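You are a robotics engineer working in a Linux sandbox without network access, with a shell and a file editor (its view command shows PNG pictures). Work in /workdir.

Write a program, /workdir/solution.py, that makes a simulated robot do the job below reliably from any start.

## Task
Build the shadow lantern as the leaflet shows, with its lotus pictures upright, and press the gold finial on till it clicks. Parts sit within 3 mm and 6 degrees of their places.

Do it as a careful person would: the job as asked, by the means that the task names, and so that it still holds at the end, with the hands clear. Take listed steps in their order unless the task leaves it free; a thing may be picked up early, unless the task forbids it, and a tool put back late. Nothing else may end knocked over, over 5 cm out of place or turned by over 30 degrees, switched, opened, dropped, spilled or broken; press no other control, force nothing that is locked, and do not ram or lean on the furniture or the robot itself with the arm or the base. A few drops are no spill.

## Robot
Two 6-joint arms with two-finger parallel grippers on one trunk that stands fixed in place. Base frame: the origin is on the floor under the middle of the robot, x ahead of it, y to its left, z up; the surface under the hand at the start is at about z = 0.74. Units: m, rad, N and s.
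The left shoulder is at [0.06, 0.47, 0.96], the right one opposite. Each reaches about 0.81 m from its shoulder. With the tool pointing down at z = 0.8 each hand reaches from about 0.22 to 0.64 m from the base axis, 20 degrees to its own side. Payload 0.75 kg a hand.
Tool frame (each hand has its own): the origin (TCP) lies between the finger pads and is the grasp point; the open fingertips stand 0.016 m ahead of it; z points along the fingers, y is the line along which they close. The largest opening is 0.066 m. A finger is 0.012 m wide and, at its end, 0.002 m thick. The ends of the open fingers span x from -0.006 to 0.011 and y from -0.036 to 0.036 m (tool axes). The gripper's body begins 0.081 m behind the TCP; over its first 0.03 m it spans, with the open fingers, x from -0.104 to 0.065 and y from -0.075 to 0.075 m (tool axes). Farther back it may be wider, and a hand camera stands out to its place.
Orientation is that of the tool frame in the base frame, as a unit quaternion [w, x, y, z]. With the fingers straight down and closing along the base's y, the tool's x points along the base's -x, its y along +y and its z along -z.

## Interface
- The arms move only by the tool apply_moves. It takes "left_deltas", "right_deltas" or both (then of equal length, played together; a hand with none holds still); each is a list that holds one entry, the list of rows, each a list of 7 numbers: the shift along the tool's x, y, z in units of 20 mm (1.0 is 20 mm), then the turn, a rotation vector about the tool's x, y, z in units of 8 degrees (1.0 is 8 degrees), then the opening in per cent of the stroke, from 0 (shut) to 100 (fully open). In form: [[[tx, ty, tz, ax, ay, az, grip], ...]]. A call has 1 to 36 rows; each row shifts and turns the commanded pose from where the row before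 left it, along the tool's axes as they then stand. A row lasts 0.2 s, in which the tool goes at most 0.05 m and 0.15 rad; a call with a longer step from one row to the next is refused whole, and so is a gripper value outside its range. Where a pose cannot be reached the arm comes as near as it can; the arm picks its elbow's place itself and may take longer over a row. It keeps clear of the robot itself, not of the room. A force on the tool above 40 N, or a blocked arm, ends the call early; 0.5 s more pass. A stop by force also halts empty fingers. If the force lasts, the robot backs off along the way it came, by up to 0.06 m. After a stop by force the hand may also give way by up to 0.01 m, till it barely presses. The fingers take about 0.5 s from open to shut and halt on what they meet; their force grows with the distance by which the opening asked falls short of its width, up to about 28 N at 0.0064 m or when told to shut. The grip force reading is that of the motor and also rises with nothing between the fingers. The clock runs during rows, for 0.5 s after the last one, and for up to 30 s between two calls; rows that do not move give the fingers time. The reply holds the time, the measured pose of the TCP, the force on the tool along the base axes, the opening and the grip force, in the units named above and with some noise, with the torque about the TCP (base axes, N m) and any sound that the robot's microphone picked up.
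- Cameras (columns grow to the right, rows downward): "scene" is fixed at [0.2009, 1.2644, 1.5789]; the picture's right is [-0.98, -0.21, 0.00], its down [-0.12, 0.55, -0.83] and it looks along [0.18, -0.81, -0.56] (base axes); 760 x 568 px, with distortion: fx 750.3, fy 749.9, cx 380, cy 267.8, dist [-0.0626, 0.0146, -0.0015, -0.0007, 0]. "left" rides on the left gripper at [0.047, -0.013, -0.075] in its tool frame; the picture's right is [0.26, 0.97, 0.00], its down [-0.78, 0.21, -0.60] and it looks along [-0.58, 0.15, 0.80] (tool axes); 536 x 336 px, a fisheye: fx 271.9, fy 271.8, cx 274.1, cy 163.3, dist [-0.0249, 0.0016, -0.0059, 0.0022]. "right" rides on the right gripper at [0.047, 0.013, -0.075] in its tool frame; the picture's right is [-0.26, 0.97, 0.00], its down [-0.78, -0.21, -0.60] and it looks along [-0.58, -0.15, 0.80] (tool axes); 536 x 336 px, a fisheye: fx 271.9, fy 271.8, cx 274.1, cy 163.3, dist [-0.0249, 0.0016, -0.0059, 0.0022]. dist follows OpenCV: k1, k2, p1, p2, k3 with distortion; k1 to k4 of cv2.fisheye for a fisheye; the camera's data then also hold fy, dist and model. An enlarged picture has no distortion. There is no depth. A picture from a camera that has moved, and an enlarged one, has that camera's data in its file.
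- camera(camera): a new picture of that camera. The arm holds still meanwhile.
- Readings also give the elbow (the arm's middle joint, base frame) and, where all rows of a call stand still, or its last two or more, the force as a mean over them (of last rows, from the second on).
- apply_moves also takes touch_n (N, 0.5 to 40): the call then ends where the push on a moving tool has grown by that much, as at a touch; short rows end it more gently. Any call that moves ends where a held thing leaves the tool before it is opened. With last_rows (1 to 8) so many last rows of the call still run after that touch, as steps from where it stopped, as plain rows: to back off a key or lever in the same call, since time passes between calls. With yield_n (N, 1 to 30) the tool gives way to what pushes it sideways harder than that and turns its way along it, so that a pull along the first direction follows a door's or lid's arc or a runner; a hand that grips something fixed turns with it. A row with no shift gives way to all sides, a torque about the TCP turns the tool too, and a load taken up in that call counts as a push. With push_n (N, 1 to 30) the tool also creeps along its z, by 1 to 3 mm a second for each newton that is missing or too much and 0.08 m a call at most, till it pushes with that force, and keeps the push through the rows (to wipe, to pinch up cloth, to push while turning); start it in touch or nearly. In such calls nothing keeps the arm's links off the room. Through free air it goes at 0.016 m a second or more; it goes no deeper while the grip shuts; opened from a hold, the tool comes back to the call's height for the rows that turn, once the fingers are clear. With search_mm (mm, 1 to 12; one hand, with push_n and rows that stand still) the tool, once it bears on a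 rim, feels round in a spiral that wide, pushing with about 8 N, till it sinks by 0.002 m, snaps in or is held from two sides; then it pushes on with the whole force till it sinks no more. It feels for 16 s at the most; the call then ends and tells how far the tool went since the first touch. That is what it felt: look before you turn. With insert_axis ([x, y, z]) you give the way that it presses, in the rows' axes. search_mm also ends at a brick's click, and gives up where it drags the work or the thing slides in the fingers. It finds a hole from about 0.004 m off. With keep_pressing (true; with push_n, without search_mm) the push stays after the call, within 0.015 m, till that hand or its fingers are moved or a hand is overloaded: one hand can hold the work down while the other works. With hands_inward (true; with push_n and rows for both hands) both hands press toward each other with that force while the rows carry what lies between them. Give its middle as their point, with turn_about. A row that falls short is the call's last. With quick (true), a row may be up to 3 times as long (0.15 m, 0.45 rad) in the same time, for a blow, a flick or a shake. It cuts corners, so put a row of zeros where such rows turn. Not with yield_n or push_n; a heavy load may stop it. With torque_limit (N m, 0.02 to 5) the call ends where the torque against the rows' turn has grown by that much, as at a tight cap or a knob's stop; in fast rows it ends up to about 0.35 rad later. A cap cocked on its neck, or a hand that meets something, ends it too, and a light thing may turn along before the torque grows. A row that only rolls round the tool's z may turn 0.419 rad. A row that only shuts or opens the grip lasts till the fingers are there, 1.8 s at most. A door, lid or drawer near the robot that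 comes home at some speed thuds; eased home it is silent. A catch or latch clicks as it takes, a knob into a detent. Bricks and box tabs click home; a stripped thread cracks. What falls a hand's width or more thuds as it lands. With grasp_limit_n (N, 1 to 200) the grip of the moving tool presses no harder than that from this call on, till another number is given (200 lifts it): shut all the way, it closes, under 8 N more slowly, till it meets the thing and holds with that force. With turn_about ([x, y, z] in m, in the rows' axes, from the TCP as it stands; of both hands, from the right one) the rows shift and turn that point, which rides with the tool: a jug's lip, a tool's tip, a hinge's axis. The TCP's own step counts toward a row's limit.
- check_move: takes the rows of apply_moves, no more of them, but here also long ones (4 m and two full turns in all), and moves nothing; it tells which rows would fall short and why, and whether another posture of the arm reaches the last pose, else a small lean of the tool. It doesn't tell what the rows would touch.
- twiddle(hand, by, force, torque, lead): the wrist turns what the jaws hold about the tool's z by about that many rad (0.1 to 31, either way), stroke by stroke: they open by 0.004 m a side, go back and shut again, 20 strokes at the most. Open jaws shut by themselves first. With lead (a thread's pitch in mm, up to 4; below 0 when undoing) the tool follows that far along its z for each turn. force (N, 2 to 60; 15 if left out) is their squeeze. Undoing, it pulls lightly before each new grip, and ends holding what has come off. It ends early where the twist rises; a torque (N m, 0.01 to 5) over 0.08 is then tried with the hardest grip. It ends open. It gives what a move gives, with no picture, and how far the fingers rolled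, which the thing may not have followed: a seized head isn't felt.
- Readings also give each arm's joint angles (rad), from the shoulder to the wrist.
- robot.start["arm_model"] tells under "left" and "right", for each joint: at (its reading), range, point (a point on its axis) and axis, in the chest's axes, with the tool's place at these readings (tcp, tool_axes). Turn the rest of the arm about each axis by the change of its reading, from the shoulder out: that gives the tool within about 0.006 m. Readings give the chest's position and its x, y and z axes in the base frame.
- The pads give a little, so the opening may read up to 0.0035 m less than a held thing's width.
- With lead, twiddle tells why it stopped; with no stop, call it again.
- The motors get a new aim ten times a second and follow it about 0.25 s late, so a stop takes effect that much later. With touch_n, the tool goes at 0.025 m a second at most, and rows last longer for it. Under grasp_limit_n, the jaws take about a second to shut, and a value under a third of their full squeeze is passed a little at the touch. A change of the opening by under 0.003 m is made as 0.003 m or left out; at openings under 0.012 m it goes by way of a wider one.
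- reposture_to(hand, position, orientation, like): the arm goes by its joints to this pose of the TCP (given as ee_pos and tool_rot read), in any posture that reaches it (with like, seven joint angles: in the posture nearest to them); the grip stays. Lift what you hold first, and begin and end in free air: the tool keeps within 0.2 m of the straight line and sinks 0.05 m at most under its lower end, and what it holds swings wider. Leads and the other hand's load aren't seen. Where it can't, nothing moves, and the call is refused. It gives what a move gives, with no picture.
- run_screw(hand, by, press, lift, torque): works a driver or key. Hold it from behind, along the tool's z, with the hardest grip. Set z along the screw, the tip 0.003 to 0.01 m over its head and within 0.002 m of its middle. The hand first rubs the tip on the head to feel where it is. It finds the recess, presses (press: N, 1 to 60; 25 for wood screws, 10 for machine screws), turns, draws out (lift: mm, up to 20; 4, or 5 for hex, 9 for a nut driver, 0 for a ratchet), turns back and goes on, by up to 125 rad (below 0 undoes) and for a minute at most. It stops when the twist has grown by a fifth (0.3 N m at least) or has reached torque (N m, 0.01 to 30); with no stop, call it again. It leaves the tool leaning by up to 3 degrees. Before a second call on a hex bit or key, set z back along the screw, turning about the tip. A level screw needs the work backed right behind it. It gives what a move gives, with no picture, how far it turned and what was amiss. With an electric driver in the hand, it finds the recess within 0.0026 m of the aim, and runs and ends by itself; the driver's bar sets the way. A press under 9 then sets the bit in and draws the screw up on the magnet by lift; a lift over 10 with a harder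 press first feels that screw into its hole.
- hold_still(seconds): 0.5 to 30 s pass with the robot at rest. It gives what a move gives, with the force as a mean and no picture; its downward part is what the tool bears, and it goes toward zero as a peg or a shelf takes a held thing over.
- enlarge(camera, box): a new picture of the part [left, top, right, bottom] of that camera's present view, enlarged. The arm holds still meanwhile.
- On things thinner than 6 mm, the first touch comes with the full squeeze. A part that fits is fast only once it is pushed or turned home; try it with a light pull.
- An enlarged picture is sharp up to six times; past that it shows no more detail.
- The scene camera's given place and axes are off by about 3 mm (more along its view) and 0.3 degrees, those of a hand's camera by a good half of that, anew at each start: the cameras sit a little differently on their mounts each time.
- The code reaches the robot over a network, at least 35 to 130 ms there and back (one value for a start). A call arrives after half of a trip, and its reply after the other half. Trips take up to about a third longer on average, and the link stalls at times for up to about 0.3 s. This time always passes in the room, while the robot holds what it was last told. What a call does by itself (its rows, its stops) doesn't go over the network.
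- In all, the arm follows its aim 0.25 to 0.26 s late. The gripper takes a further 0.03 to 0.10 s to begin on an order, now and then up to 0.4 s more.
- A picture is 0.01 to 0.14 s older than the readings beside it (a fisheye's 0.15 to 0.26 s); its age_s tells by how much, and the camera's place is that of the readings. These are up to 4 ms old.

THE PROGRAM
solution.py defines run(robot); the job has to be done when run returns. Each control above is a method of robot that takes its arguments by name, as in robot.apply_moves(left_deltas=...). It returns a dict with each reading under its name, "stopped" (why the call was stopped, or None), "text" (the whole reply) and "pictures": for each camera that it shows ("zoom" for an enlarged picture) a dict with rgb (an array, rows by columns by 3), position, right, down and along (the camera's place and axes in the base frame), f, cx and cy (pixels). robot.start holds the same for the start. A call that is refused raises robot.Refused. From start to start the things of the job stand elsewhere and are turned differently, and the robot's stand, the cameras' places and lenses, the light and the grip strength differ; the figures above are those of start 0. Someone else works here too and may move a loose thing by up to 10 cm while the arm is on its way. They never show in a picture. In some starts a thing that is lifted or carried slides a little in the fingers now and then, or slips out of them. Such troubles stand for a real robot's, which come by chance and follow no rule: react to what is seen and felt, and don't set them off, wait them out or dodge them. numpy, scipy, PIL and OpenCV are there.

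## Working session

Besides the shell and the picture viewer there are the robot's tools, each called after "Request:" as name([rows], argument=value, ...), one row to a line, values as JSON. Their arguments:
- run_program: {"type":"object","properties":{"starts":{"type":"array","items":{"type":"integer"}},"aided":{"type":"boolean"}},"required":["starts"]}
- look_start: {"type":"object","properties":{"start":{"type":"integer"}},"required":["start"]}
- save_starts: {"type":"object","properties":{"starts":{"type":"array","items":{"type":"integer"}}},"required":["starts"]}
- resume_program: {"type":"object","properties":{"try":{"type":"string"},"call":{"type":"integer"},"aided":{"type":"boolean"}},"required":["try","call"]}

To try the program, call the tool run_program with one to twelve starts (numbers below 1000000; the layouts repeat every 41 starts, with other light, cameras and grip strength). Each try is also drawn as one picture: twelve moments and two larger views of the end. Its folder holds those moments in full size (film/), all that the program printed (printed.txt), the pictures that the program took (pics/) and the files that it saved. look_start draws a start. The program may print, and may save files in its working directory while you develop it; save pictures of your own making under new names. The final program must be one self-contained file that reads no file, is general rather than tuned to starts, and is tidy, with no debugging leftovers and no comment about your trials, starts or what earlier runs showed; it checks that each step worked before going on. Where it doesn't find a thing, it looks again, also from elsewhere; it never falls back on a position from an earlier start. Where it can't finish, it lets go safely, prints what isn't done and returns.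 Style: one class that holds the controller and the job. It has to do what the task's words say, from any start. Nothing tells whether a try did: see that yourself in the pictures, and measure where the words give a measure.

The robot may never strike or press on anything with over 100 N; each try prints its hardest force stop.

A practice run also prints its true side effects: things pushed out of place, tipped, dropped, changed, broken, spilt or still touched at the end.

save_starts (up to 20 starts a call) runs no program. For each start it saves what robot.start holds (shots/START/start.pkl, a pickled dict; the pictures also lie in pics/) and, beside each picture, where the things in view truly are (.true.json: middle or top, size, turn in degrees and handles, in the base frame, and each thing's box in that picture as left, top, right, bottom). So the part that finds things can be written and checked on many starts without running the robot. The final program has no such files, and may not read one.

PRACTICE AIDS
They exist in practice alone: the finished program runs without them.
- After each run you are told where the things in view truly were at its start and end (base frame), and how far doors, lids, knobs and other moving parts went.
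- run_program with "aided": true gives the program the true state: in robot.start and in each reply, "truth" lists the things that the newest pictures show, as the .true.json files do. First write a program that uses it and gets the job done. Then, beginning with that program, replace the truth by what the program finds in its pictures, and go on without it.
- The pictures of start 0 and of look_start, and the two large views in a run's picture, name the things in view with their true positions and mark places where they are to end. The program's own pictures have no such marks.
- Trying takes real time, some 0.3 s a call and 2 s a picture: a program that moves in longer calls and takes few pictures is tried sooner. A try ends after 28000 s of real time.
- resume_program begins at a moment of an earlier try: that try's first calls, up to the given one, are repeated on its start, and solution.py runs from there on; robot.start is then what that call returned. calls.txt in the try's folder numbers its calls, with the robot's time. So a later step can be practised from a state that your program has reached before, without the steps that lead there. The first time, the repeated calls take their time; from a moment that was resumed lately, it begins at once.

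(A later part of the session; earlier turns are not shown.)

```bash
cd /workdir && cat src/e_survey.py src/f_plan.py
```

```text
    # Calibration and survey.

    def sight_base(self, arm, view, doubt):
        """The pose of the base in a view whose own pose is in doubt by so many metres, or None."""
        trial, results = body("trial", BASE), []
        if self.base in self.things:
            guesses = [yawed(self.base.pose, -12, 12, 6) if doubt > 0.02 else [self.base.pose]]
        else:
            spots = patches([view], RED, 0.027, 0.13, [], 3)
            guesses = [yawed(shift(x, y, TABLE), first, first + 84, 6) for x, y, _ in spots for first in (-45, -135)]
        known, self.things = self.things, []
        for poses in guesses:
            score = self.locate([view], [trial], poses, doubt, spread(30, 30, 5, 5))
            results.append((score, inverse(view.pose) @ trial.pose))
        self.things = known
        score, seen = max(results, key=lambda result: result[0], default=(0, None))
        return seen if score > 0.55 else None

    def adjust(self, sightings):
        """Finds the joint offsets, camera mounts and pose of the base that explain all sightings of the base."""
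        start = self.base.pose
        priors = np.concatenate([np.full(6, 0.04), spread(2, 2, 0.2, 0.2)] * 2 + [spread(200, 0.01, 0.001, 30)])

        def misses(values):
            result = [values / priors]
            for arm, own in zip(self.arms, values[:24].reshape(2, 12)):
                for joints, seen in sightings[arm.name]:
                    camera = forward(arm, joints + own[:6]) @ nudged(arm.given_mount, own[6:])
                    result.append(difference(camera @ seen, nudged(start, values[24:])) / spread(0.4, 0.4, 0.12, 0.12))
            return np.concatenate(result)

        rough = least_squares(misses, np.zeros(30), x_scale=priors).x
        values = least_squares(misses, rough, x_scale=priors, loss="soft_l1", f_scale=2).x
        self.base.pose = nudged(start, values[24:])
        for arm, own in zip(self.arms, values[:24].reshape(2, 12)):
            arm.wish = arm.wish + own[:6] - arm.offsets
            arm.offsets, arm.mount = own[:6], nudged(arm.given_mount, own[6:])
        self.note(self.reply)

    def calibrate(self):
        """Looks at the base from many postures to learn where the tools and cameras truly are."""
        sightings = {arm.name: [] for arm in self.arms}
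        for arm in self.arms:
            own, earlier = sightings[arm.name], []
            while len(own) < 7:
                if len(earlier) == 20:
                    raise LookupError("the lantern base was not found")
                found = self.base in self.things
                doubt = 0.06 if len(own) < 2 else 0.03 if len(own) < 4 else 0.012
                centre = self.base.pose[:3, 3] + [0, 0, 0.02] if found else np.array([0.45, 0.07, TABLE])
                points = around(centre, 0.1 + doubt if found else 0.25)
                self.vantage(arm, points, 0.27 if own else 0.36, (0, 55) if own else (0, 35), novelty(arm, centre, earlier))
                earlier.append(arm.joints)
                view = self.snap(arm, points)
                seen = self.sight_base(arm, view, doubt)
                if seen is not None:
                    if not found:
                        guess = view.pose @ seen
                        self.base.pose = shift(*guess[:2, 3], TABLE) @ turn(Z, np.arctan2(guess[Y, X], guess[X, X]))
                        self.things.append(self.base)
                    own.append((arm.joints - arm.offsets, seen))
                    self.adjust(sightings)
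            self.park(arm)

    def overview(self):
        """Pictures of the whole table, each part of it from several sides."""
        views = []
        for arm in self.arms:
            side = np.sign(arm.shoulder[Y])
            cells = np.array(list(product(np.arange(0.2, 0.7, 0.04), 0.06 + side * np.arange(0, 0.57, 0.04), [TABLE])))
            earlier = []

            def gain(cameras):
                rays = directions(cameras[:, :3, 3], cells)
                worth = in_band(arm, cameras, cells) * ramp(rays[..., Z], 0.55, 0.8)
                for seen, old_rays in earlier:
                    worth *= 1 - seen * (1 - 0.4 * ramp(length(rays - old_rays), 0, 0.5))
                return worth

            for x, y in (0.33, 0.4), (0.55, 0.4), (0.55, 0.18), (0.33, 0.18), (0.44, 0.3):
                centre = np.array([[x, 0.06 + side * y, TABLE]])
                if self.vantage(arm, centre, 0.36, (0, 40), lambda cameras, _: 25 * gain(cameras).mean(1)):
                    camera = arm.pose @ arm.mount
                    earlier.append((in_band(arm, camera, cells), directions(camera[:3, 3], cells)))
                    views += self.panorama(arm)
            self.park(arm)
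        return views

    def floor(self, x, y):
        """The height of the table or board at a point."""
        boards = [thing for thing in self.things if thing.shape is BOARD]
        on_board = any(outside(BOARD, apply(inverse(world(board)), np.array([x, y, TABLE + 0.005])))[0] < 0
                       for board in boards)
        return TABLE + on_board * BOARD.high[Z]

    def spots(self, views, cue, count):
        return patches(views, *cue, [thing for thing in self.things if thing.shape is not BOARD], count)

    def find(self, part, views):
        """Examines the spots where the views suggest a loose part; takes it into the scene if it is there."""
        for x, y, _ in self.spots(views, part.kind.cue, 3):
            poses = [resting(part.shape, stance, x, y, self.floor(x, y)) for stance in part.kind.stances]
            arm = self.nearest(poses[0][:3, 3])
            self.park(self.other(arm))
            if self.examine(arm, part, poses, 0.012 + part.kind.cue[2] / 5):
                self.things.append(part)
                return True
        return False

    def find_board(self, views, kind, rack, slots):
        """Looks for the board whose rack holds the parts of a kind."""
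        board = body(kind + " board", BOARD)
        parts = [part for part in self.parts if part.kind is KINDS[kind]]
        for part, slot in zip(parts, slots):
            part.pose, part.parent = shift(*np.array([*slot, 10]) * MM), board
        results = []
        for x, y, _ in self.spots(views, (WOOD, 0.01, 0.24), 3):
            if self.floor(x, y) == TABLE:
                board.pose = shift(x, y, TABLE) @ turn(Z, -np.pi / 2)
                near = showing(views, board, self.things, 8)
                self.locate(near, [board, *parts], yawed(board.pose, -20, 20, 4), 0.07, spread(10, 2, 0.2, 3), 1)
                results.append((agreement(near, parts, self.things + parts), board.pose))
        score, board.pose = max(results, key=lambda result: result[0], default=(0, None))
        if score > 0.3:
            self.things += [board, body(kind + " rack", rack, parent=board), *parts]
            for part in parts:
                attach(part, None)
                fit(showing(views, part, self.things), [part], [(part, spread(1.5, 1, 1.5, 1))], self.things)
        return score > 0.3

    def find_leaflet(self, views):
        leaflet = body("leaflet", LEAFLET, shift(0.7, self.base.pose[Y, 3], TABLE) @ turn(Z, -np.pi / 2))
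        near = showing(views, leaflet, self.things, 8)
        self.locate(near, [leaflet], yawed(leaflet.pose, -24, 24, 6), 0.16, spread(20, 2, 0.3, 5))
        score = self.locate(near, [leaflet], [leaflet.pose], 0.03, spread(10, 2, 0.5, 3))
        if score > 0.3:
            self.things.append(leaflet)
        return score > 0.3

    def take_stock(self):
        """Finds the leaflet, the boards and all parts, looking at the table from new sides while some are missing."""
        views = []
        for _ in range(4):
            views = self.overview() + views[:20]
            known = [thing.name for thing in self.things]
            if "leaflet" not in known:
                self.find_leaflet(views)
            for kind, rack, slots in ("post", POST_RACK, POST_SLOTS), ("panel", PANEL_RACK, PANEL_SLOTS):
                if kind + " board" not in known:
                    self.find_board(views, kind, rack, slots)
            if sum(thing.shape is BOARD or thing.shape is LEAFLET for thing in self.things) == 3:
                self.keep_out = LOOSE_THINGS
                missing = [part for part in self.parts if part not in self.things]
                if all([self.find(part, views) for part in sorted(missing, key=lambda part: -part.shape.radius)]):
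                    return
        raise LookupError("not everything was found on the table")

    # Planning. Costs are infinite where a thing cannot be done.

    def hold_costs(self, arm, part, pose, tools, mouth=0.0, extra=()):
        """The cost of holding a part that is at a pose with the tool at each of some poses, reached from above."""
        flat = tools.reshape(-1, 4, 4)
        lifts = np.outer([0, 0.1, 0.4, 1], headroom(flat, part.shape, pose, mouth))
        postures = solve(arm, shift(z=lifts) @ flat)
        costs = strain(postures).max(0) + np.ptp(postures[..., 3], axis=0) ** 2 + 0.4 * (1 + flat[:, Z, Z])
        costs[costs > 8] = np.inf
        usable = np.isfinite(costs)
        _, fore, tool = links(arm, postures[:, usable].reshape(-1, 6))
        hand, obstacles = gripper(part.kind.thickness, opening(part.kind, 3)), [*self.obstacles(part), *extra]
        gaps = np.minimum(clearance(hand, tool, obstacles, 0.012), clearance(FOREARM, fore, obstacles) - 0.015)
        gaps = gaps.reshape(4, -1).min(0)
        costs[usable] += np.where(gaps > MM, 3 * ramp(gaps, 0.012, 0) ** 3, np.inf)
        return costs.reshape(tools.shape[:-2])

    def widest(self, part, tool):
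        """The opening that leaves the most slack round a part without coming too near to anything else."""
        widths = [opening(part.kind, slack) for slack in (8, 7, 6, 5, 4, 3)]
        gaps = [clearance(fingers(width, width), tool[None], self.obstacles(part), 3 * MM)[0] for width in widths]
        return widths[np.argmax(np.round(gaps, 4))]

    def seating(self, arm, part, holds, seat):
        """For each hold, the least cost of putting the part on a seat, and the pose of the tool as it lets go."""
        drops = shift(z=np.array(part.kind.drops) * MM)
        tools = ((drops @ world(seat))[:, None] @ part.kind.turns).reshape(-1, 1, 4, 4) @ holds
        costs = self.hold_costs(arm, part, world(seat), tools, seat.mouth)
        costs += 0.4 * np.arange(len(drops)).repeat(len(part.kind.turns))[:, None]
        return costs.min(0), tools[costs.argmin(0), range(len(holds))]

    def via_hand(self, giver, part, holds, costs, seat):
        """The best way to pass a part to the other hand in the air."""
        taker, kind = self.other(giver), part.kind
        ends = np.tile(self.seating(taker, part, kind.grasps, seat)[0], len(kind.turns))
        takes = (kind.turns[:, None] @ kind.grasps).reshape(-1, 4, 4)[np.isfinite(ends)]
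        backs = shift(z=np.array([0, -0.025, -0.05]))
        approaches = takes @ backs[:, None]
        taking = strain(solve(taker, MEETINGS[:, None, None] @ approaches)).max(1) + ends[np.isfinite(ends)]
        obstacles = LOOSE_THINGS + self.obstacles(part)
        taking[clearance(part.shape, MEETINGS, obstacles) < 0.025] = np.inf
        hand, ways = gripper(kind.thickness, opening(kind, 8)), []
        for k in [k for k in np.argsort(costs)[:25] if np.isfinite(costs[k]) and len(takes)]:
            gaps = clearance(hand, approaches.reshape(-1, 4, 4), [body("giver", hand, holds[k])]).reshape(3, -1).min(0)
            giving = strain(solve(giver, MEETINGS[:, None] @ holds[k] @ backs)).max(1)
            totals = costs[k] + giving[:, None] + taking + np.where(gaps > 0.01, -30 * gaps, np.inf)
            ways += [(totals[m].min(), k, m, totals[m].argmin()) for m in np.argsort(totals.min(1))[:10]]
        for cost, k, m, t in [way for way in sorted(ways)[:60] if np.isfinite(way[0])]:
            _, fore, tool = links(giver, solve(giver, MEETINGS[[m]] @ holds[k]))
            _, other_fore, other_tool = links(taker, solve(taker, MEETINGS[[m]] @ takes[t]))
            gaps = [clearance(hand, tool, obstacles + [body("taker", FOREARM, other_fore[0])]),
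                    clearance(hand, other_tool, obstacles + [body("giver", FOREARM, fore[0])]),
                    clearance(FOREARM, np.vstack([fore, other_fore]), obstacles)]
            if np.hstack(gaps).min() > 0.025:
                return Record(cost=cost + 2, arm=giver, hold=k, seat=None, tool=tool[0], take=takes[t])
        return Record(cost=np.inf)

    def free_spots(self, part):
        """Poses in which a part can stand or lie on a flat, free piece of the table or of a board."""
        rotations = stances((0, 90)) if part.shape.radius < 0.03 else stances([0])
        poses = np.array([resting(part.shape, rotation, x, y, self.floor(x, y))
                          for x, y in product(np.arange(0.26, 0.56, 0.04), np.arange(-0.3, 0.42, 0.04))
                          if np.ptp([self.floor(*point[:2]) for point in around([x, y, 0], part.shape.radius)]) == 0
                          for rotation in rotations])
        others = [thing for thing in self.things if thing is not part and thing.shape is not BOARD]
        return poses[clearance(part.shape, poses, others, 0.04) > 0.035]

    def via_table(self, giver, part, holds, costs, seat):
        """The best way to put a part down on the table and take it anew."""
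        kind, spots = part.kind, self.free_spots(part)
        later = [] if seat.ready else [body("lantern", LANTERN, self.base.pose)]

        def rough(arm, grasps, costs):
            usable = np.isfinite(costs)
            tools = spots[:, None, None] @ (kind.turns[::2, None] @ grasps[usable])
            slopes = np.where(tools[..., Z, Z] < -0.6, 1 + tools[..., Z, Z], np.inf)
            return (strain(solve(arm, tools)) + slopes + costs[usable]).min((1, 2), initial=np.inf)

        ends = [self.seating(arm, part, kind.grasps, seat)[0] for arm in self.arms]
        guesses = rough(giver, holds, costs) + np.min([rough(arm, kind.grasps, end) for arm, end in zip(self.arms, ends)], 0)
        guesses += 3 * ramp(clearance(part.shape, spots, later, 0.12), 0.12, 0.05)
        ways = [Record(cost=np.inf)]
        while len(ways) < 9 and np.isfinite(guesses).any():
            spot = spots[guesses.argmin()]
            guesses[(length((spots - spot)[:, :3, 3]) < 0.06) & (length((spots - spot)[:, :3, Z]) < 0.7)] = np.inf
            stand = Record(name="stand", pose=spot, parent=None, mouth=0.0)
            firsts, tools = self.seating(giver, part, holds, stand)
            second = min((self.hold_costs(arm, part, spot, spot @ kind.turns[:, None] @ kind.grasps, 0, later) + end).min()
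                         for arm, end in zip(self.arms, ends))
            k = (costs + firsts).argmin()
            ways.append(Record(cost=costs[k] + firsts[k] + second + 2, arm=giver, hold=k, seat=stand, tool=tools[k]))
        return min(ways, key=lambda way: way.cost)

    def plan(self, part, seat, starts):
        """The best way to a seat from some starts, each an arm with holds on the part and their costs."""
        ways = [Record(cost=np.inf)]
        for arm, holds, costs in starts if seat.ready else ():
            ends, tools = self.seating(arm, part, holds, seat)
            k = (costs + ends).argmin()
            ways.append(Record(cost=costs[k] + ends[k], arm=arm, hold=k, seat=seat, tool=tools[k]))
        if min(way.cost for way in ways) > 4.5:
            relay = self.via_hand if part.kind.slender else self.via_table
            ways += [relay(arm, part, holds, costs, seat) for arm, holds, costs in starts if np.isfinite(costs).any()]
        best = min(ways, key=lambda way: way.cost)
        if not np.isfinite(best.cost):
            raise RuntimeError(f"there is no way to bring the {part.name} to its place")
        return best

    def plan_pick(self, part, seat):
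        """The arm and the pose of its tool with which to pick up a part."""
        tools = (world(part) @ part.kind.turns)[:, None] @ part.kind.grasps
        costs = {arm.name: self.hold_costs(arm, part, world(part), tools) for arm in self.arms}
        way = self.plan(part, seat, [(arm, part.kind.grasps, costs[arm.name].min(0)) for arm in self.arms])
        return way.arm, tools[costs[way.arm.name][:, way.hold].argmin(), way.hold]

    def will_be_hemmed_in(self, part):
        """Whether the finished lantern would make it much harder to pick up a part."""
        tools = (world(part) @ part.kind.turns)[:, None] @ part.kind.grasps
        now, later = (min(self.hold_costs(arm, part, world(part), tools, 0, extra).min() for arm in self.arms)
                      for extra in ([], [body("lantern", LANTERN, self.base.pose)]))
        return later > max(now + 0.5, 2)
```

```bash
cd /workdir && cat src/g_job.py dev/hooks.py tmp/ed.py
```

```text
    # Handling the parts.

    def forget(self, part):
        """Notes that a part is no longer where it was thought to be."""
        attach(part, None)
        self.things.remove(part)

    def search(self, part):
        """Finds a lost part, first near the place where it was last, then anywhere on the table."""
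        centre = np.append(middle(part)[:2], TABLE)
        arm = self.nearest(centre)
        self.park(self.other(arm))
        views = self.look_round(arm, around(centre, 0.08), around(centre, 0.17), 0.33, (0, 35), 3, [])
        if not self.find(part, views):
            self.take_stock()

    def still_there(self, arm, part):
        """A last look at a part from just above it."""
        view = self.snap(arm, outline(part, 0.01))
        return (len(edge_points(view, part, self.things).points) < 60
                or self.locate([view], [part], [part.pose], 0.003, spread(0.7, 0.3, 0.3, 0.5)) > 0.4)

    def pick(self, part, seat):
        """Picks up a resting part by a grasp that suits the rest of its way."""
        if part not in self.things:
            self.search(part)
        arm = self.nearest(middle(part))
        self.park(self.other(arm))
        if not self.examine(arm, part, [part.pose], 0.009):
            self.forget(part)
            raise RuntimeError(f"the {part.name} is no longer where it was")
        arm, tool = self.plan_pick(part, seat)
        self.park(self.other(arm))
        hold = inverse(part.pose) @ tool
        lift = shift(z=headroom(tool, part.shape, part.pose))
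        self.reach(arm, solve(arm, lift @ tool))
        self.open_fingers(arm, self.widest(part, tool))
        self.glide(arm, shift(z=clear_of(tool, outline(part)[:, Z].max() + 0.01)) @ tool, 0.015, pause=2)
        if not self.still_there(arm, part):
            self.forget(part)
            raise RuntimeError(f"the {part.name} has been moved")
        tool = part.pose @ hold
        self.glide(arm, shift(z=0.012) @ tool, 0.01, pause=0)
        self.settle(arm, tool, 0.8 * MM)
        self.grip(arm, part)
        self.glide(arm, shift(z=0.02) @ tool, pause=0)
        self.glide(arm, lift @ tool, 0.015, pause=0)

    def sight_load(self, arm, seat, count, slide):
        """Fits the load, which may have slid in the fingers, and what carries its seat to pictures from both hands."""
        part, watcher = arm.load, self.other(arm)
        carriers = [seat.parent] if seat and seat.parent else []
        carriers += [thing for thing in self.things if thing.shape is POST and thing.parent in carriers]
        focus = outline(part)[::2] if seat else outline(part)
        if carriers:
            focus = np.vstack([focus, outline(body("mouth", part.shape, shift(z=seat.mouth) @ world(seat)))[::2]])
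        frame = np.vstack([outline(part, 0.01), around(focus.mean(0) - [0, 0, 0.02], 0.05)])
        views = self.look_round(watcher, focus, frame, 0.17 + part.shape.radius, (45, 85), count, [part, *carriers])
        views.append(self.snap(arm, frame))
        pivots = turn(Y, np.array([0, -4, 4, -8, 8, -12, 12, -18, 18, -25, 25]) * DEGREE)
        leeway = np.array([3 * MM, MM, 3 * MM, 1.5 * DEGREE, 4 * DEGREE, 1.5 * DEGREE])
        self.locate(views, [part], pivots @ part.pose, slide, leeway)
        free = [(part, leeway), (views[-1], spread(0.3, 0.3, 0.08, 0.08))]
        free += [(view, spread(1, 1, 0.2, 0.2)) for view in views[:-1]]
        for carrier in carriers[:1]:
            free.append((carrier, spread(2, 0.01, 0.001, 1.5) if carrier is self.base else spread(1.5, 0.7, 0.4, 1.5)))
        fit(views, [part, *carriers], free, self.things, (3 * MM, 1.5 * MM, 0.8 * MM, 0.8 * MM))
        if agreement(views, [part], self.things) < 0.4 or (carriers and agreement(views, carriers, self.things) < 0.4):
            raise RuntimeError(f"the {part.name} was not seen clearly")

    def hand_over(self, giver, way):
        """Passes the load to the other hand in the air."""
        part, taker = giver.load, self.other(giver)
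        self.park(taker)
        self.reach(giver, solve(giver, way.tool))
        self.sight_load(giver, None, 2, 0.012)
        tool = world(part) @ way.take
        self.reach(taker, solve(taker, tool @ shift(z=-0.05)))
        self.open_fingers(taker, opening(part.kind, 8))
        self.glide(taker, tool, 0.01, pause=0)
        self.settle(taker, tool, 0.8 * MM)
        self.grip(taker, part)
        self.release(giver)
        self.glide(giver, way.tool @ shift(z=-0.05), 0.01, pause=0)
        self.park(giver)

    def lower(self, arm, tool, stages):
        """Lowers the tool to each of some heights above a pose; tells whether nothing held it up."""
        for height in stages:
            self.glide(arm, shift(z=height) @ tool, 0.004)
            if arm.pose[Z, 3] > tool[Z, 3] + height + 3 * MM:
                return False
        return True

    def place(self, arm, way):
        """Puts the load on a seat and lets go of it."""
        part, seat = arm.load, way.seat
        spot = inverse(world(seat)) @ way.tool @ part.pose
        drop = spot[Z, 3] if seat.parent else 0
        spot[:3, 3] = 0
        clicks = part.shape is FINIAL and seat.parent

        def tool(height=0.0):
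            return shift(z=height) @ world(seat) @ spot @ inverse(part.pose)

        lift = headroom(tool(), part.shape, world(seat), seat.mouth)
        self.park(self.other(arm))
        self.reach(arm, solve(arm, tool(lift)))
        arm.reserved = solve(arm, tool(np.array([0, lift / 2, lift])))
        self.glide(arm, tool(seat.mouth + 0.022), 0.01)
        self.sight_load(arm, seat, 1, 0.012)
        stages = [height for height in seat.mouth - np.array([7, 14, 21, 28, 55, 85]) * MM if height > drop + 2 * MM]
        for _ in range(4):
            self.glide(arm, tool(seat.mouth + 0.017))
            self.settle(arm, tool(seat.mouth + 0.005), 0.7 * MM, part.pose[:3, 3])
            self.sight_load(arm, seat, 2, 0.003)
            self.settle(arm, tool(seat.mouth + 0.005), 0.4 * MM, part.pose[:3, 3])
            if self.lower(arm, tool(), stages + [drop]) or clicks:
                break
        else:
            raise RuntimeError(f"the {part.name} does not go into its place")
        if clicks:
            self.press(arm, tool())
        top = tool(lift)
        self.release(arm)
        part.pose = world(seat) @ spot
        self.glide(arm, shift(z=0.02) @ forward(arm, arm.wish), pause=0)
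        self.glide(arm, top, 0.015, pause=2)
        arm.reserved = []

    def press(self, arm, tool):
        """Presses the load straight down, harder and harder, till it clicks."""
        goal = solve(arm, tool)
        levers = (forward(arm, goal + 1e-4 * np.eye(6)) @ arm.load.pose - tool @ arm.load.pose)[:, Z, 3] / 1e-4
        for force in range(8, 41, 4):
            self.follow(arm, [goal - force * levers / STIFFNESS], pause=2)
            if "click" in self.reply["text"]:
                break
        self.follow(arm, [goal], pause=2)

    def check_seat(self, part, seat):
        """Looks whether a part sits in its place and, if so, makes it a piece of the lantern."""
        wanted = part.pose
        views = [self.snap(arm, outline(part, 0.03)) for arm in self.arms]
        free = [(part, spread(2, 4, 3, 2))] + [(view, spread(1, 1, 0.2, 0.2)) for view in views]
        fit(views, [part, seat.parent], free, self.things)
        score = agreement(views, [part], self.things)
        miss = difference(part.pose @ shift(*part.shape.centre), wanted @ shift(*part.shape.centre))
        if score > 0.4 and length(miss[:3]) < 2.5 * MM and length(miss[3:5]) < 5 * DEGREE:
            part.pose = part.pose if part.shape is ROOF else wanted
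            attach(part, seat.parent)
            seat.part = part
        return score, miss * 1e3

    def recover(self):
        """After a mishap, notes what has left the fingers and lifts both hands clear."""
        for arm in self.arms:
            arm.reserved = []
            if arm.load and not self.holds(arm, arm.load):
                part, arm.load = arm.load, None
                if part.parent is arm:
                    self.forget(part)
                self.open_fingers(arm, opening(part.kind, 8))
            postures = solve(arm, shift(z=np.arange(0, 0.16, 0.01)) @ forward(arm, arm.wish))
            postures = postures[np.isfinite(strain(postures))]
            if len(postures):
                self.follow(arm, postures[:np.minimum(self.room(arm, postures), 0.02).argmax() + 1])

    def install(self, seat):
        """Brings a part to a seat, going on from the state of things after each mishap."""
        placed = [other.part for other in self.seats]
        part = min((part for part in self.parts if part.kind is seat.kind and part not in placed),
                   key=lambda part: (part.parent is None, length(middle(part) - self.nearest(middle(part)).shoulder)))
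        for _ in range(14):
            try:
                if part.parent not in self.arms:
                    self.pick(part, seat)
                arm = part.parent
                way = self.plan(part, seat, [(arm, inverse(part.pose)[None], np.zeros(1))])
                if way.seat is None:
                    self.hand_over(arm, way)
                    continue
                self.place(arm, way)
                if way.seat is seat:
                    self.check_seat(part, seat)
                if seat.part or not seat.ready:
                    return
            except RuntimeError as mishap:
                print(f"Trying again, since {mishap}.")
                self.recover()
        raise LookupError(f"the {part.name} could not be put in its place")

    def build(self):
        """Fills the seats in the leaflet's order; of equal ones, that farthest from the arms comes first."""
        def rank(seat):
            point = world(seat)[:3, 3]
            return list(KINDS).index(seat.name), -length(point - self.nearest(point).shoulder)

        roof, top = self.seats[-2:]
        for seat in sorted(self.seats, key=rank):
            if seat.name == "post" and self.will_be_hemmed_in(self.parts[-1]):
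                self.install(top)
            if seat is top and not top.ready:
                top.parent, top.pose, top.ready = roof.part, inverse(roof.pose) @ top.pose, True
            if not seat.part:
                self.install(seat)

    def run(self):
        for arm in self.arms:
            self.synchronise(arm)
            self.park(arm)
        self.calibrate()
        self.take_stock()
        self.build()
        for arm in self.arms:
            self.park(arm)


def run(robot):
    LanternBuilder(robot).run()
"""Development logging, wrapped round lantern.py without changing it."""
import functools, pickle, time, traceback, os
import numpy as np, cv2
import lantern as L
np.set_printoptions(precision=1,suppress=True,linewidth=220)
LOG=open('log.txt' if '/runs/' in os.getcwd() else '/workdir/tmp/log.txt','a',buffering=1); T0=time.time(); DEPTH=[0]; STATE={'calls':0,'views':0,'robot_s':0}
def log(*a): print('%5.0f #%-3d'%(time.time()-T0,STATE['calls'])+' '*DEPTH[0],*a,file=LOG)
def brief(x):
    if isinstance(x,L.Record): return getattr(x,'name','rec')
    if isinstance(x,np.ndarray):
        if x.shape==(4,4): return 'T%s'%np.round(x[:3,3]*1e3,1)
        return str(np.round(x,2).tolist()) if x.size<=6 else 'a%s'%(x.shape,)
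    if isinstance(x,(list,tuple)): return '['+','.join(map(brief,x))+']' if len(x)<5 else 'list%d'%len(x)
    if isinstance(x,dict): return 'dict'
    if isinstance(x,float): return '%.3g'%x
    return str(x)[:40]
def wrap(name,after=None,enter=False):
    f=getattr(L.LanternBuilder,name,None)
    if f is None: return
    @functools.wraps(f)
    def g(self,*a,**k):
        t=time.process_time()
        if enter: log('>',name,*map(brief,a))
        DEPTH[0]+=1
        try: r=f(self,*a,**k)
        except Exception as e:
            DEPTH[0]-=1; log('!',name,type(e).__name__,e); raise
        DEPTH[0]-=1
        extra=after(self,r,*a,**k) if after else ''
        if extra is not None: log(name,*([] if enter else map(brief,a[:2])),'->',brief(r),extra,'cpu %.1f'%(time.process_time()-t) if time.process_time()-t>.5 else '')
        return r
    setattr(L.LanternBuilder,name,g)
class Spy:
    def __init__(s,robot): s.robot=robot; s.start=robot.start; s.Refused=robot.Refused; s.truth=robot.start.get('truth')
    def __getattr__(s,n):
        def f(**k):
            t=time.time(); r=getattr(s.robot,n)(**k); STATE['calls']+=1; STATE['robot_s']+=time.time()-t
            s.clock=r.get('clock',getattr(s,'clock',0))
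            if r.get('truth'): s.truth=r['truth']
            if n=='enlarge': s.picture=r['pictures']['zoom']; s.box=k['box']
            odd=[l for l in r['text'].split('\n') if not l.startswith(('clock','left','right','chest'))]
            if n not in('enlarge','camera') and (odd or r['stopped']): log('TEXT',n,r['stopped'],' | '.join(odd)[:600])
            return r
        return f
def light(t): return (t.name,L.world(t),None if t.parent is None else t.parent.name)
def after_snap(self,v,arm,*a):
    i=STATE['views']; STATE['views']+=1; v.name='v%d'%i; p=self.robot.picture
    os.makedirs('v',exist_ok=True); cv2.imwrite('v/%03d.png'%i,p['rgb'][...,::-1])
    pickle.dump(dict(f=p['f'],cx=p['cx'],cy=p['cy'],pose=v.pose,arm=arm.name,call=STATE['calls'],truth=self.robot.truth,things=[light(t) for t in self.things],
        arms={a.name:dict(joints=a.joints,width=a.width,offsets=a.offsets,mount=a.mount) for a in self.arms}),open('v/%03d.pkl'%i,'wb'))
    return 'f %.0f'%p['f']
def after_follow(self,r,arm,path,*a,**k):
    MOVES.append((arm.name,arm.aim,arm.joints-arm.offsets,arm.rising,arm.offsets,np.array(path)[-6:],arm.load and arm.load.name,np.array(self.reply[arm.name+'_contact_force'])))
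    e=L.difference(arm.pose,L.forward(arm,arm.wish))*1e3
    return 'dq %s e %s w %.1f F %s'%((arm.joints-arm.wish)*1e3*(2*arm.rising-1),e[:3],arm.width*1e3,np.array(self.reply[arm.name+'_contact_force']))+' '+''.join('-+'[i] for i in arm.rising)
MOVES=[]
def after_adjust(self,r,s):
    pickle.dump((s,[a.given_mount for a in self.arms],self.base.pose,self.robot.start.get('truth')),open('sight.pkl','wb'))
    return 'base %s yaw %.1f '%(self.base.pose[:3,3]*1e3,np.degrees(np.arctan2(*self.base.pose[[1,0],0])))+' '.join('%s %s'%(a.offsets*1e3,L.difference(a.mount,a.given_mount)*1e3) for a in self.arms)
def after_calibrate(self,r):
    b=[t for t in self.robot.truth or [] if t['name']=='lantern base']
    save(self)
    return 'TRUE %s'%[(t['centre'],t['yaw']) for t in b]
wrap('enlarge',after_snap); wrap('follow',after_follow); wrap('adjust',after_adjust); wrap('calibrate',after_calibrate,True)
wrap('synchronise',lambda s,r,a:'aim-read %s'%((a.aim-a.joints+a.offsets)*1e3))
wrap('route',lambda s,r,*a,**k:None if r and len(r)==1 else '')
for n in('vantage','locate'): wrap(n)
wrap('overview',lambda s,r:'',True)
def pose_text(T): return '%s ax%s'%(np.round(T[:3,3]*1e3,1),np.round(np.degrees(T[:2,2]),1))
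def true_text(self,part):
    c=L.middle(part); ts=[t for t in self.robot.truth or [] if part.name[:-2] in t['name'] and 'board' not in t['name']]
    if not ts: return ''
    t=min(ts,key=lambda t:L.length(t['centre']-c)); return 'mine-true %s tilt %d'%((c-t['centre'])*1e3,t['tilt'])
def overlay(v,things,scene):
    im=(v.image[...,::-1]*255).astype(np.uint8).copy()
    for e in L.matches([v],things,scene,L.MM):
        ok=(e.weights>.3)&(np.abs(e.offsets)<np.maximum(1,.4*L.MM*e.scale))
        for p,o,t in zip(e.pixels,ok,e.telling): cv2.circle(im,tuple(np.round(p*8).astype(int).tolist()),8,((0,255,0) if o else (255,0,255)) if t else ((255,255,0) if o else (128,0,128)),-1,cv2.LINE_AA,3)
    return im
_agree=L.agreement
def agreement(views,things,scene):
    r=_agree(views,things,scene); who=__import__('sys')._getframe(1).f_code.co_name
    if who not in('locate','find_board'): log(' agree',things[0].name,'%.2f'%r,[v.name for v in views])
    if who!='find_board':
        os.makedirs('o',exist_ok=True); key=(views[-1].name,things[0].name,who)
        if r>BEST.get(key,-1):
            BEST[key]=r; cv2.imwrite('o/%s_%s_%s.jpg'%(views[-1].name,things[0].name.replace(' ',''),who),np.hstack([overlay(v,things,scene) for v in views[:4]]))
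    return r
BEST={}; L.agreement=agreement
def way_text(s,w,*a): return 'cost %.1f %s %s tool z %s'%(w.cost,w.arm.name,'hand' if w.seat is None else w.seat.name,np.round(w.tool[:3,2],2).tolist())
wrap('plan',way_text)
wrap('examine',lambda s,r,arm,part,*a:pose_text(part.pose)+' '+true_text(s,part))
wrap('find_board'); wrap('find_leaflet',lambda s,r,*a:pose_text(s.things[-1].pose)); wrap('still_there'); wrap('lower'); wrap('will_be_hemmed_in')
wrap('grip',lambda s,r,arm,part:'w %.1f '%(arm.width*1e3)+pose_text(part.pose))
wrap('release',lambda s,r,arm:'w %.1f '%(arm.width*1e3))
def after_sight(s,r,arm,seat,*a):
    t='inhand '+pose_text(arm.load.pose)
    if seat: t+=' rel '+pose_text(L.inverse(L.world(seat))@L.world(arm.load))+' base '+pose_text(s.base.pose)[:20]+' yaw %.2f'%np.degrees(np.arctan2(*s.base.pose[[1,0],0]))
    return t+' '+true_text(s,arm.load)
wrap('sight_load',after_sight)
wrap('settle',lambda s,r,arm,tool,tol,point=np.zeros(3):'miss %s'%((L.apply(arm.pose,point)-L.apply(tool,point))[0]*1e3))
wrap('check_seat',lambda s,r,part,seat:'%s %s'%(bool(seat.part),true_text(s,part)))
for n in('pick','place','hand_over','press','recover','search'): wrap(n,lambda *a:None,True)
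wrap('take_stock',lambda s,r:save(s) or '',True); wrap('install',lambda s,r,seat:save(s) or '',True)
_print=print
L.print=lambda *a:(log('PRINT',*a),_print(*a))
def run(robot,job=None):
    import glob
    spy=Spy(robot); clock=robot.start['clock']; go=job or L.LanternBuilder.run
    if clock>0:
        f=sorted(glob.glob('/workdir/runs/*/ck/*_%.1f.pkl'%clock))[-1]; b=restore(f,spy); log('resumed',f); go=job or resumed
    else: b=L.LanternBuilder(spy)
    try: go(b)
    except Exception: log(traceback.format_exc()); print(traceback.format_exc()[-300:])
    pickle.dump(MOVES,open('moves.pkl','wb'))
    log('END',STATE,'cpu %.0f'%time.process_time())
def resumed(b):
    if any(p not in b.things and p.pose is None for p in b.parts): b.take_stock()
    b.build()
    for a in b.arms: b.park(a)

# checkpoints
def shared():
    m={}
    for k,v in vars(L).items():
        if isinstance(v,L.Record): m[k]=v
        elif isinstance(v,list) and v and isinstance(v[0],L.Record): m.update({'%s/%d'%(k,i):x for i,x in enumerate(v)})
        elif k=='KINDS': m.update({'K/'+n:x for n,x in v.items()})
    return m
def save(b,label=''):
    ids={id(v):k for k,v in shared().items()}
    class P(pickle.Pickler):
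        def persistent_id(s,o): return ids.get(id(o))
    os.makedirs('ck',exist_ok=True)
    d={k:v for k,v in vars(b).items() if k not in('robot','reply')}; d['reply']={k:v for k,v in b.reply.items() if k!='pictures'}
    P(open('ck/%d_%.1f.pkl'%(STATE['calls'],b.robot.clock),'wb')).dump((d,dict(STATE),b.robot.truth)); log('CHECKPOINT',label)
def restore(f,robot):
    m=shared()
    class U(pickle.Unpickler):
        def persistent_load(s,k): return m[k]
    d,st,tr=U(open(f,'rb')).load(); b=L.LanternBuilder.__new__(L.LanternBuilder); b.__dict__.update(d); b.robot=robot; STATE.update(st); robot.truth=tr
    return b
def sub(f,a,b,n=1):
    import glob
    f=glob.glob('/workdir/src/%s_*.py'%f)[0] if len(f)==1 else '/workdir/'+f
    s=open(f).read(); assert s.count(a)==n,(f,a,s.count(a)); open(f,'w').write(s.replace(a,b))
def cut(f,a,b,new):
    import glob
    f=glob.glob('/workdir/src/%s_*.py'%f)[0] if len(f)==1 else '/workdir/'+f
    s=open(f).read(); assert s.count(a)==1,(f,a,s.count(a)); i=s.index(a); j=len(s) if b is None else s.index(b,i+1); open(f,'w').write(s[:i]+new+s[j:])
def add(f,new):
    import glob
    open(glob.glob('/workdir/src/%s_*.py'%f)[0],'a').write(new)
```

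```bash
cd /workdir/runs/023_start0 && grep -v -E "follow|enlarge|vantage|route|adjust|locate" log.txt | sed -n '75,215p' | cut -c1-190
```

```text
  370 #213   still_there left drum 1 -> True  
  375 #217   settle left T[291.  -12.8 795.7] -> None miss [-0.6  0.4  0.4] 
  378 #219   grip left drum 1 -> None w 57.5 [ 2.1  2.3 46.1] ax[0. 0.] 
  381 #221  plan drum 1 drum -> rec cost 0.0 left drum tool z [0.0, 0.0, -1.0] 
  381 #221  > place left rec
  393 #226     agree drum 1 0.27 ['v70', 'v71']
  393 #226   ! sight_load RuntimeError the drum 1 was not seen clearly
  393 #226  ! place RuntimeError the drum 1 was not seen clearly
  393 #226  PRINT Trying again, since the drum 1 was not seen clearly.
  393 #226  > recover
  395 #228  plan drum 1 drum -> rec cost 0.0 left drum tool z [0.08, -0.07, -0.99] 
  395 #228  > place left rec
  409 #234     agree drum 1 0.67 ['v72', 'v73']
  409 #234     agree base 0.88 ['v72', 'v73']
  409 #234   sight_load left drum -> None inhand [ 2.  -0.7 44.4] ax[0.1 0.7] rel [ 5.1  8.  82. ] ax[-4.6 -5.3] base [445.  119.2 740. ]  yaw -97.19 mine-true [ 3.1 -0.3 -0.3] tilt 7 cpu 0.
  419 #239   settle left T[446.7 118.1 907.4] -> None miss [0.5 0.3 0.1] 
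  436 #245     agree drum 1 0.66 ['v74', 'v75', 'v76']
  436 #245     agree base 0.65 ['v74', 'v75', 'v76']
  436 #245   sight_load left drum -> None inhand [ 1.9 -0.7 43.2] ax[0.3 0.3] rel [-0.4 -1.5 55.6] ax[0.4 0.1] base [445.3 118.9 740. ]  yaw -97.13 mine-true [ 2.9 -0.8  0.6] tilt 0 cpu 2.4
  444 #249   settle left T[447.2 118.  906.2] -> None miss [-0.3 -0.  -0.8] 
  452 #254   lower left T[447.2 118.  849.2] -> True  
  454 #255   release left -> None w 66.0  
  457 #259    agree drum 1 0.56 ['v77', 'v78']
  457 #259  check_seat drum 1 drum -> [0.556,[-0.33, -0.59, -0.01, 3.48, -4.54, -9.55]] True mine-true [ 2.3 -0.1 -0. ] tilt 0 
  457 #259 CHECKPOINT 
  457 #259 install -> None  cpu 5.0
  457 #259 will_be_hemmed_in finial 1 -> False  
  457 #259 > install post
  457 #259  > pick post 2 post
  471 #265   examine left post 2 -> True [492.1 416.8 747.5] ax[0.5 0.5] mine-true [ 3.7  0.4 -2. ] tilt 0 
  471 #265   plan post 2 post -> rec cost 0.7 left post tool z [0.5, -0.06, -0.87] 
  477 #269   still_there left post 2 -> True  
  481 #273   settle left T[493.3 418.6 879.5] -> None miss [0.1 0.2 0.2] 
  484 #275   grip left post 2 -> None w 15.0 [ 66.8  -0.2 113.6] ax[-28.9   0. ] 
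  488 #277  plan post 2 post -> rec cost 0.3 left post tool z [0.5, -0.06, -0.86] 
  488 #277  > place left rec
  504 #282     agree post 2 0.96 ['v82', 'v83']
  504 #282     agree base 0.88 ['v82', 'v83']
  504 #282   sight_load left post -> None inhand [ 65.    0.7 114.9] ax[-28.1  -0.1] rel [-0.8 -3.5 41.4] ax[ 0.1 -0.8] base [445.7 118.7 740. ]  yaw -96.95 mine-true [ 5.3 -0.3 -0.6] tilt 1
  517 #289   settle left T[493.9  57.  904.5] -> None miss [-1.6  1.1 -0.8] 
  530 #294     agree post 2 0.92 ['v84', 'v85', 'v86']
  530 #294     agree base 0.65 ['v84', 'v85', 'v86']
  530 #294   sight_load left post -> None inhand [ 65.    1.1 114.4] ax[-28.   -0.3] rel [-0.7 -2.7 23.5] ax[0.5 0.2] base [445.9 118.5 740. ]  yaw -96.99 mine-true [ 4.4 -0.4 -0.5] tilt 1 c
  542 #300   settle left T[494.6  56.8 904.1] -> None miss [-2.   1.2 -0.8] 
  544 #301   lower left T[494.6  56.8 879.1] -> False  
  552 #305   settle left T[494.6  56.8 904.1] -> None miss [-0.6  0.1  1.1] 
  568 #310     agree post 2 0.64 ['v87', 'v88', 'v89']
  568 #310     agree base 0.76 ['v87', 'v88', 'v89']
  568 #310   sight_load left post -> None inhand [ 68.4   1.9 112.3] ax[-29.7  -0.7] rel [-0.3 -6.6 23. ] ax[0.7 2.2] base [445.8 119.2 740. ]  yaw -96.89 mine-true [ 4.1 -1.2 -1.1] tilt 2 c
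  582 #316   settle left T[494.   57.8 904. ] -> None miss [-0.4  0.8 -0.6] 
  583 #317   lower left T[494.   57.8 879. ] -> False  
  597 #324   settle left T[494.   57.8 904. ] -> None miss [ 2.9 -2.   1.1] 
  613 #330     agree post 2 0.77 ['v90', 'v91', 'v92']
  613 #330     agree base 0.81 ['v90', 'v91', 'v92']
  613 #330   sight_load left post -> None inhand [ 70.1   1.7 111.4] ax[-30.3  -0.7] rel [ 1.8 -0.6 23.2] ax[-0.1  0.4] base [446.1 119.2 740. ]  yaw -97.05 mine-true [ 4.7 -0.7 -0.8] tilt 0
  625 #336   settle left T[494.4  57.8 904.2] -> None miss [ 0.2 -0.5  0.7] 
  627 #337   lower left T[494.4  57.8 879.2] -> False  
  633 #340   settle left T[494.4  57.8 904.2] -> None miss [ 0.1  0.1 -0.5] 
  650 #346     agree post 2 0.85 ['v93', 'v94', 'v95']
  650 #346     agree base 0.82 ['v93', 'v94', 'v95']
  650 #346   sight_load left post -> None inhand [ 71.4   1.6 110.4] ax[-30.4  -0.8] rel [-1.1 -3.6 21.8] ax[0.3 0.3] base [445.9 118.4 740. ]  yaw -96.90 mine-true [ 2.8 -1.7 -0.2] tilt 0 c
  664 #352   settle left T[495.8  57.  904. ] -> None miss [0.6 0.6 1. ] 
  665 #353   lower left T[495.8  57.  879. ] -> False  
  665 #353  ! place RuntimeError the post 2 does not go into its place
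  665 #353  PRINT Trying again, since the post 2 does not go into its place.
  665 #353  > recover
  669 #355  plan post 2 post -> rec cost 0.3 left post tool z [0.52, -0.09, -0.85] 
  669 #355  > place left rec
  685 #361     agree post 2 0.98 ['v96', 'v97']
  685 #361     agree base 0.85 ['v96', 'v97']
  685 #361   sight_load left post -> None inhand [ 72.3   1.8 109.7] ax[-31.4  -0.8] rel [ 1.6 -2.4 40.9] ax[0.2 1.3] base [445.9 118.6 740. ]  yaw -96.98 mine-true [ 4.9 -1.4 -1.1] tilt 1 c
  691 #364   settle left T[494.2  57.3 903.9] -> None miss [ 0.3 -0.   0.7] 
  712 #369     agree post 2 0.86 ['v98', 'v99', 'v100']
  712 #369     agree base 0.78 ['v98', 'v99', 'v100']
  712 #369   sight_load left post -> None inhand [ 72.4   1.3 109.7] ax[-31.3  -0.7] rel [ 0.8 -2.3 22. ] ax[ 0.2 -0. ] base [446.3 119.5 740. ]  yaw -96.95 mine-true [ 3.8 -1.5 -1. ] tilt 0
  726 #375   settle left T[495.1  58.4 903.9] -> None miss [ 0.1 -0.3  0.8] 
  730 #378   lower left T[495.1  58.4 878.9] -> True  
  732 #379   release left -> None w 32.0  
  736 #383    agree post 2 0.88 ['v101', 'v102']
  736 #383  check_seat post 2 post -> [0.877,[0.05, -0.34, 0.08, 1.18, 0.92, -14.14]] True mine-true [ 4.2 -0.8 -0. ] tilt 0 
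  736 #383 CHECKPOINT 
  736 #383 install -> None  cpu 17.3
  736 #383 will_be_hemmed_in finial 1 -> False  
  736 #383 > install post
  736 #383  > pick post 1 post
  747 #388   examine left post 1 -> True [495.1 478.  746.8] ax[0.3 0. ] mine-true [ 3.5  1.1 -2.7] tilt 0 
  747 #388   plan post 1 post -> rec cost 0.1 left post tool z [-0.0, -0.0, -1.0] 
  753 #391   still_there left post 1 -> True  
  756 #394   settle left T[498.6 477.4 877.9] -> None miss [-0.4  0.7  0.6] 
  759 #396   grip left post 1 -> None w 15.2 [  2.6  -1.1 130.7] ax[-0.   0.2] 
  762 #398  plan post 1 post -> rec cost 0.1 left post tool z [0.0, 0.0, -1.0] 
  762 #398  > place left rec
  773 #403     agree post 1 0.80 ['v106', 'v107']
  773 #403     agree base 0.72 ['v106', 'v107']
  773 #403   sight_load left post -> None inhand [  1.2  -1.2 130.1] ax[0.4 0.6] rel [-1.5  2.1 47.1] ax[-0.1 -1. ] base [445.4 119.7 740. ]  yaw -96.86 mine-true [ 3.5 -0.7 -0.9] tilt 1 
  787 #410   settle left T[508.6 167.3 902.6] -> None miss [-0.4 -0.6  0.6] 
  800 #415     agree post 1 0.84 ['v108', 'v109', 'v110']
  800 #415     agree base 0.79 ['v108', 'v109', 'v110']
  800 #415   sight_load left post -> None inhand [  0.9  -0.6 130.1] ax[0.5 0.3] rel [-2.1 -0.3 23.1] ax[0.5 0. ] base [444.8 119.3 740. ]  yaw -96.84 mine-true [ 2.8 -0.3 -1.9] tilt 1 cpu 0
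  812 #421   settle left T[507.9 167.  902.6] -> None miss [0.8 0.3 0.3] 
  816 #424   lower left T[507.9 167.  877.6] -> True  
  817 #425   release left -> None w 32.3  
  821 #429    agree post 1 0.83 ['v111', 'v112']
  821 #429  check_seat post 1 post -> [0.832,[0.74, -0.14, -0.75, 3.66, -3.53, -3.84]] True mine-true [ 2.9 -0.6 -0. ] tilt 0 
  821 #429 CHECKPOINT 
  821 #429 install -> None  cpu 2.0
  821 #429 will_be_hemmed_in finial 1 -> False  
  821 #429 > install post
  821 #429  > pick post 3 post
  831 #434   examine left post 3 -> True [489.7 357.9 747.6] ax[ 0.1 -0.3] mine-true [ 2.8  0.6 -1.9] tilt 0 
  831 #434   plan post 3 post -> rec cost 0.1 left post tool z [-0.0, -0.0, -1.0] 
  837 #437   still_there left post 3 -> True  
  842 #442   settle left T[493.5 357.2 878.6] -> None miss [ 0.4 -0.7 -0.2] 
  845 #444   grip left post 3 -> None w 15.2 [  3.1   0.2 130.3] ax[0.1 0.1] 
  848 #446  plan post 3 post -> rec cost 0.1 left post tool z [-0.0, 0.0, -1.0] 
  848 #446  > place left rec
  863 #451     agree post 3 0.90 ['v116', 'v117']
  863 #451     agree base 0.94 ['v116', 'v117']
  863 #451   sight_load left post -> None inhand [  2.6  -0.3 130.4] ax[0.2 0.2] rel [-1.  -1.2 42.1] ax[-0.1 -0.4] base [445.3 118.6 740. ]  yaw -97.03 mine-true [ 3.4 -1.  -0.9] tilt 0 cpu
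  869 #454   settle left T[387.   70.2 902.9] -> None miss [-0.2  0.1 -0.4] 
  884 #459     agree post 3 0.45 ['v118', 'v119', 'v120']
  884 #459     agree base 0.89 ['v118', 'v119', 'v120']
  884 #459   sight_load left post -> None inhand [  3.1   0.  130.9] ax[-0.2  0.1] rel [-1.5 -2.7 21.8] ax[0.5 0.6] base [445.7 118.5 740. ]  yaw -97.02 mine-true [ 3.6 -0.3 -1.2] tilt 1 cpu
  892 #463   settle left T[386.9  69.7 903.4] -> None miss [ 0.1 -0.1  0.2] 
  894 #464   lower left T[386.9  69.7 878.4] -> False  
  907 #470   settle left T[386.9  69.7 903.4] -> None miss [ 0.1 -0.1  0.4] 
  923 #475     agree post 3 0.73 ['v121', 'v122', 'v123']
  923 #475     agree base 0.89 ['v121', 'v122', 'v123']
  923 #475   sight_load left post -> None inhand [  5.2   1.5 129.1] ax[-0.6 -0.7] rel [-2.6 -3.  24.5] ax[1.  0.2] base [445.8 118.2 740. ]  yaw -96.96 mine-true [ 3.  -1.1  0.5] tilt 1 cpu
  933 #479   settle left T[388.3  69.5 901.7] -> None miss [-0.3  0.2  0.5] 
  935 #480   lower left T[388.3  69.5 876.7] -> False  
  939 #482   settle left T[388.3  69.5 901.7] -> None miss [-0.4  0.  -0.4] 
  952 #487     agree post 3 0.92 ['v124', 'v125', 'v126']
  953 #487     agree base 0.84 ['v124', 'v125', 'v126']
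  953 #487   sight_load left post -> None inhand [  6.6   1.8 129.7] ax[-1.7 -0.9] rel [-1.4 -2.6 21.8] ax[0.4 1.5] base [445.5 118.3 740. ]  yaw -96.99 mine-true [ 2.8 -1.6 -0.3] tilt 2 cpu
  967 #494   settle left T[386.9  70.3 902.3] -> None miss [-1.4 -1.2  1.2] 
  969 #495   lower left T[386.9  70.3 877.3] -> False  
  985 #502   settle left T[386.9  70.3 902.3] -> None miss [ 1.2 -1.9  1.6] 
 1013 #508     agree post 3 0.73 ['v127', 'v128', 'v129']
 1013 #508     agree base 0.79 ['v127', 'v128', 'v129']
 1013 #508   sight_load left post -> None inhand [  9.6   1.8 129.2] ax[-3.  -0.9] rel [-0.1 -4.5 23. ] ax[0.2 1.6] base [445.4 118.3 740. ]  yaw -96.95 mine-true [ 2.8 -0.5 -0. ] tilt 2 cpu
```

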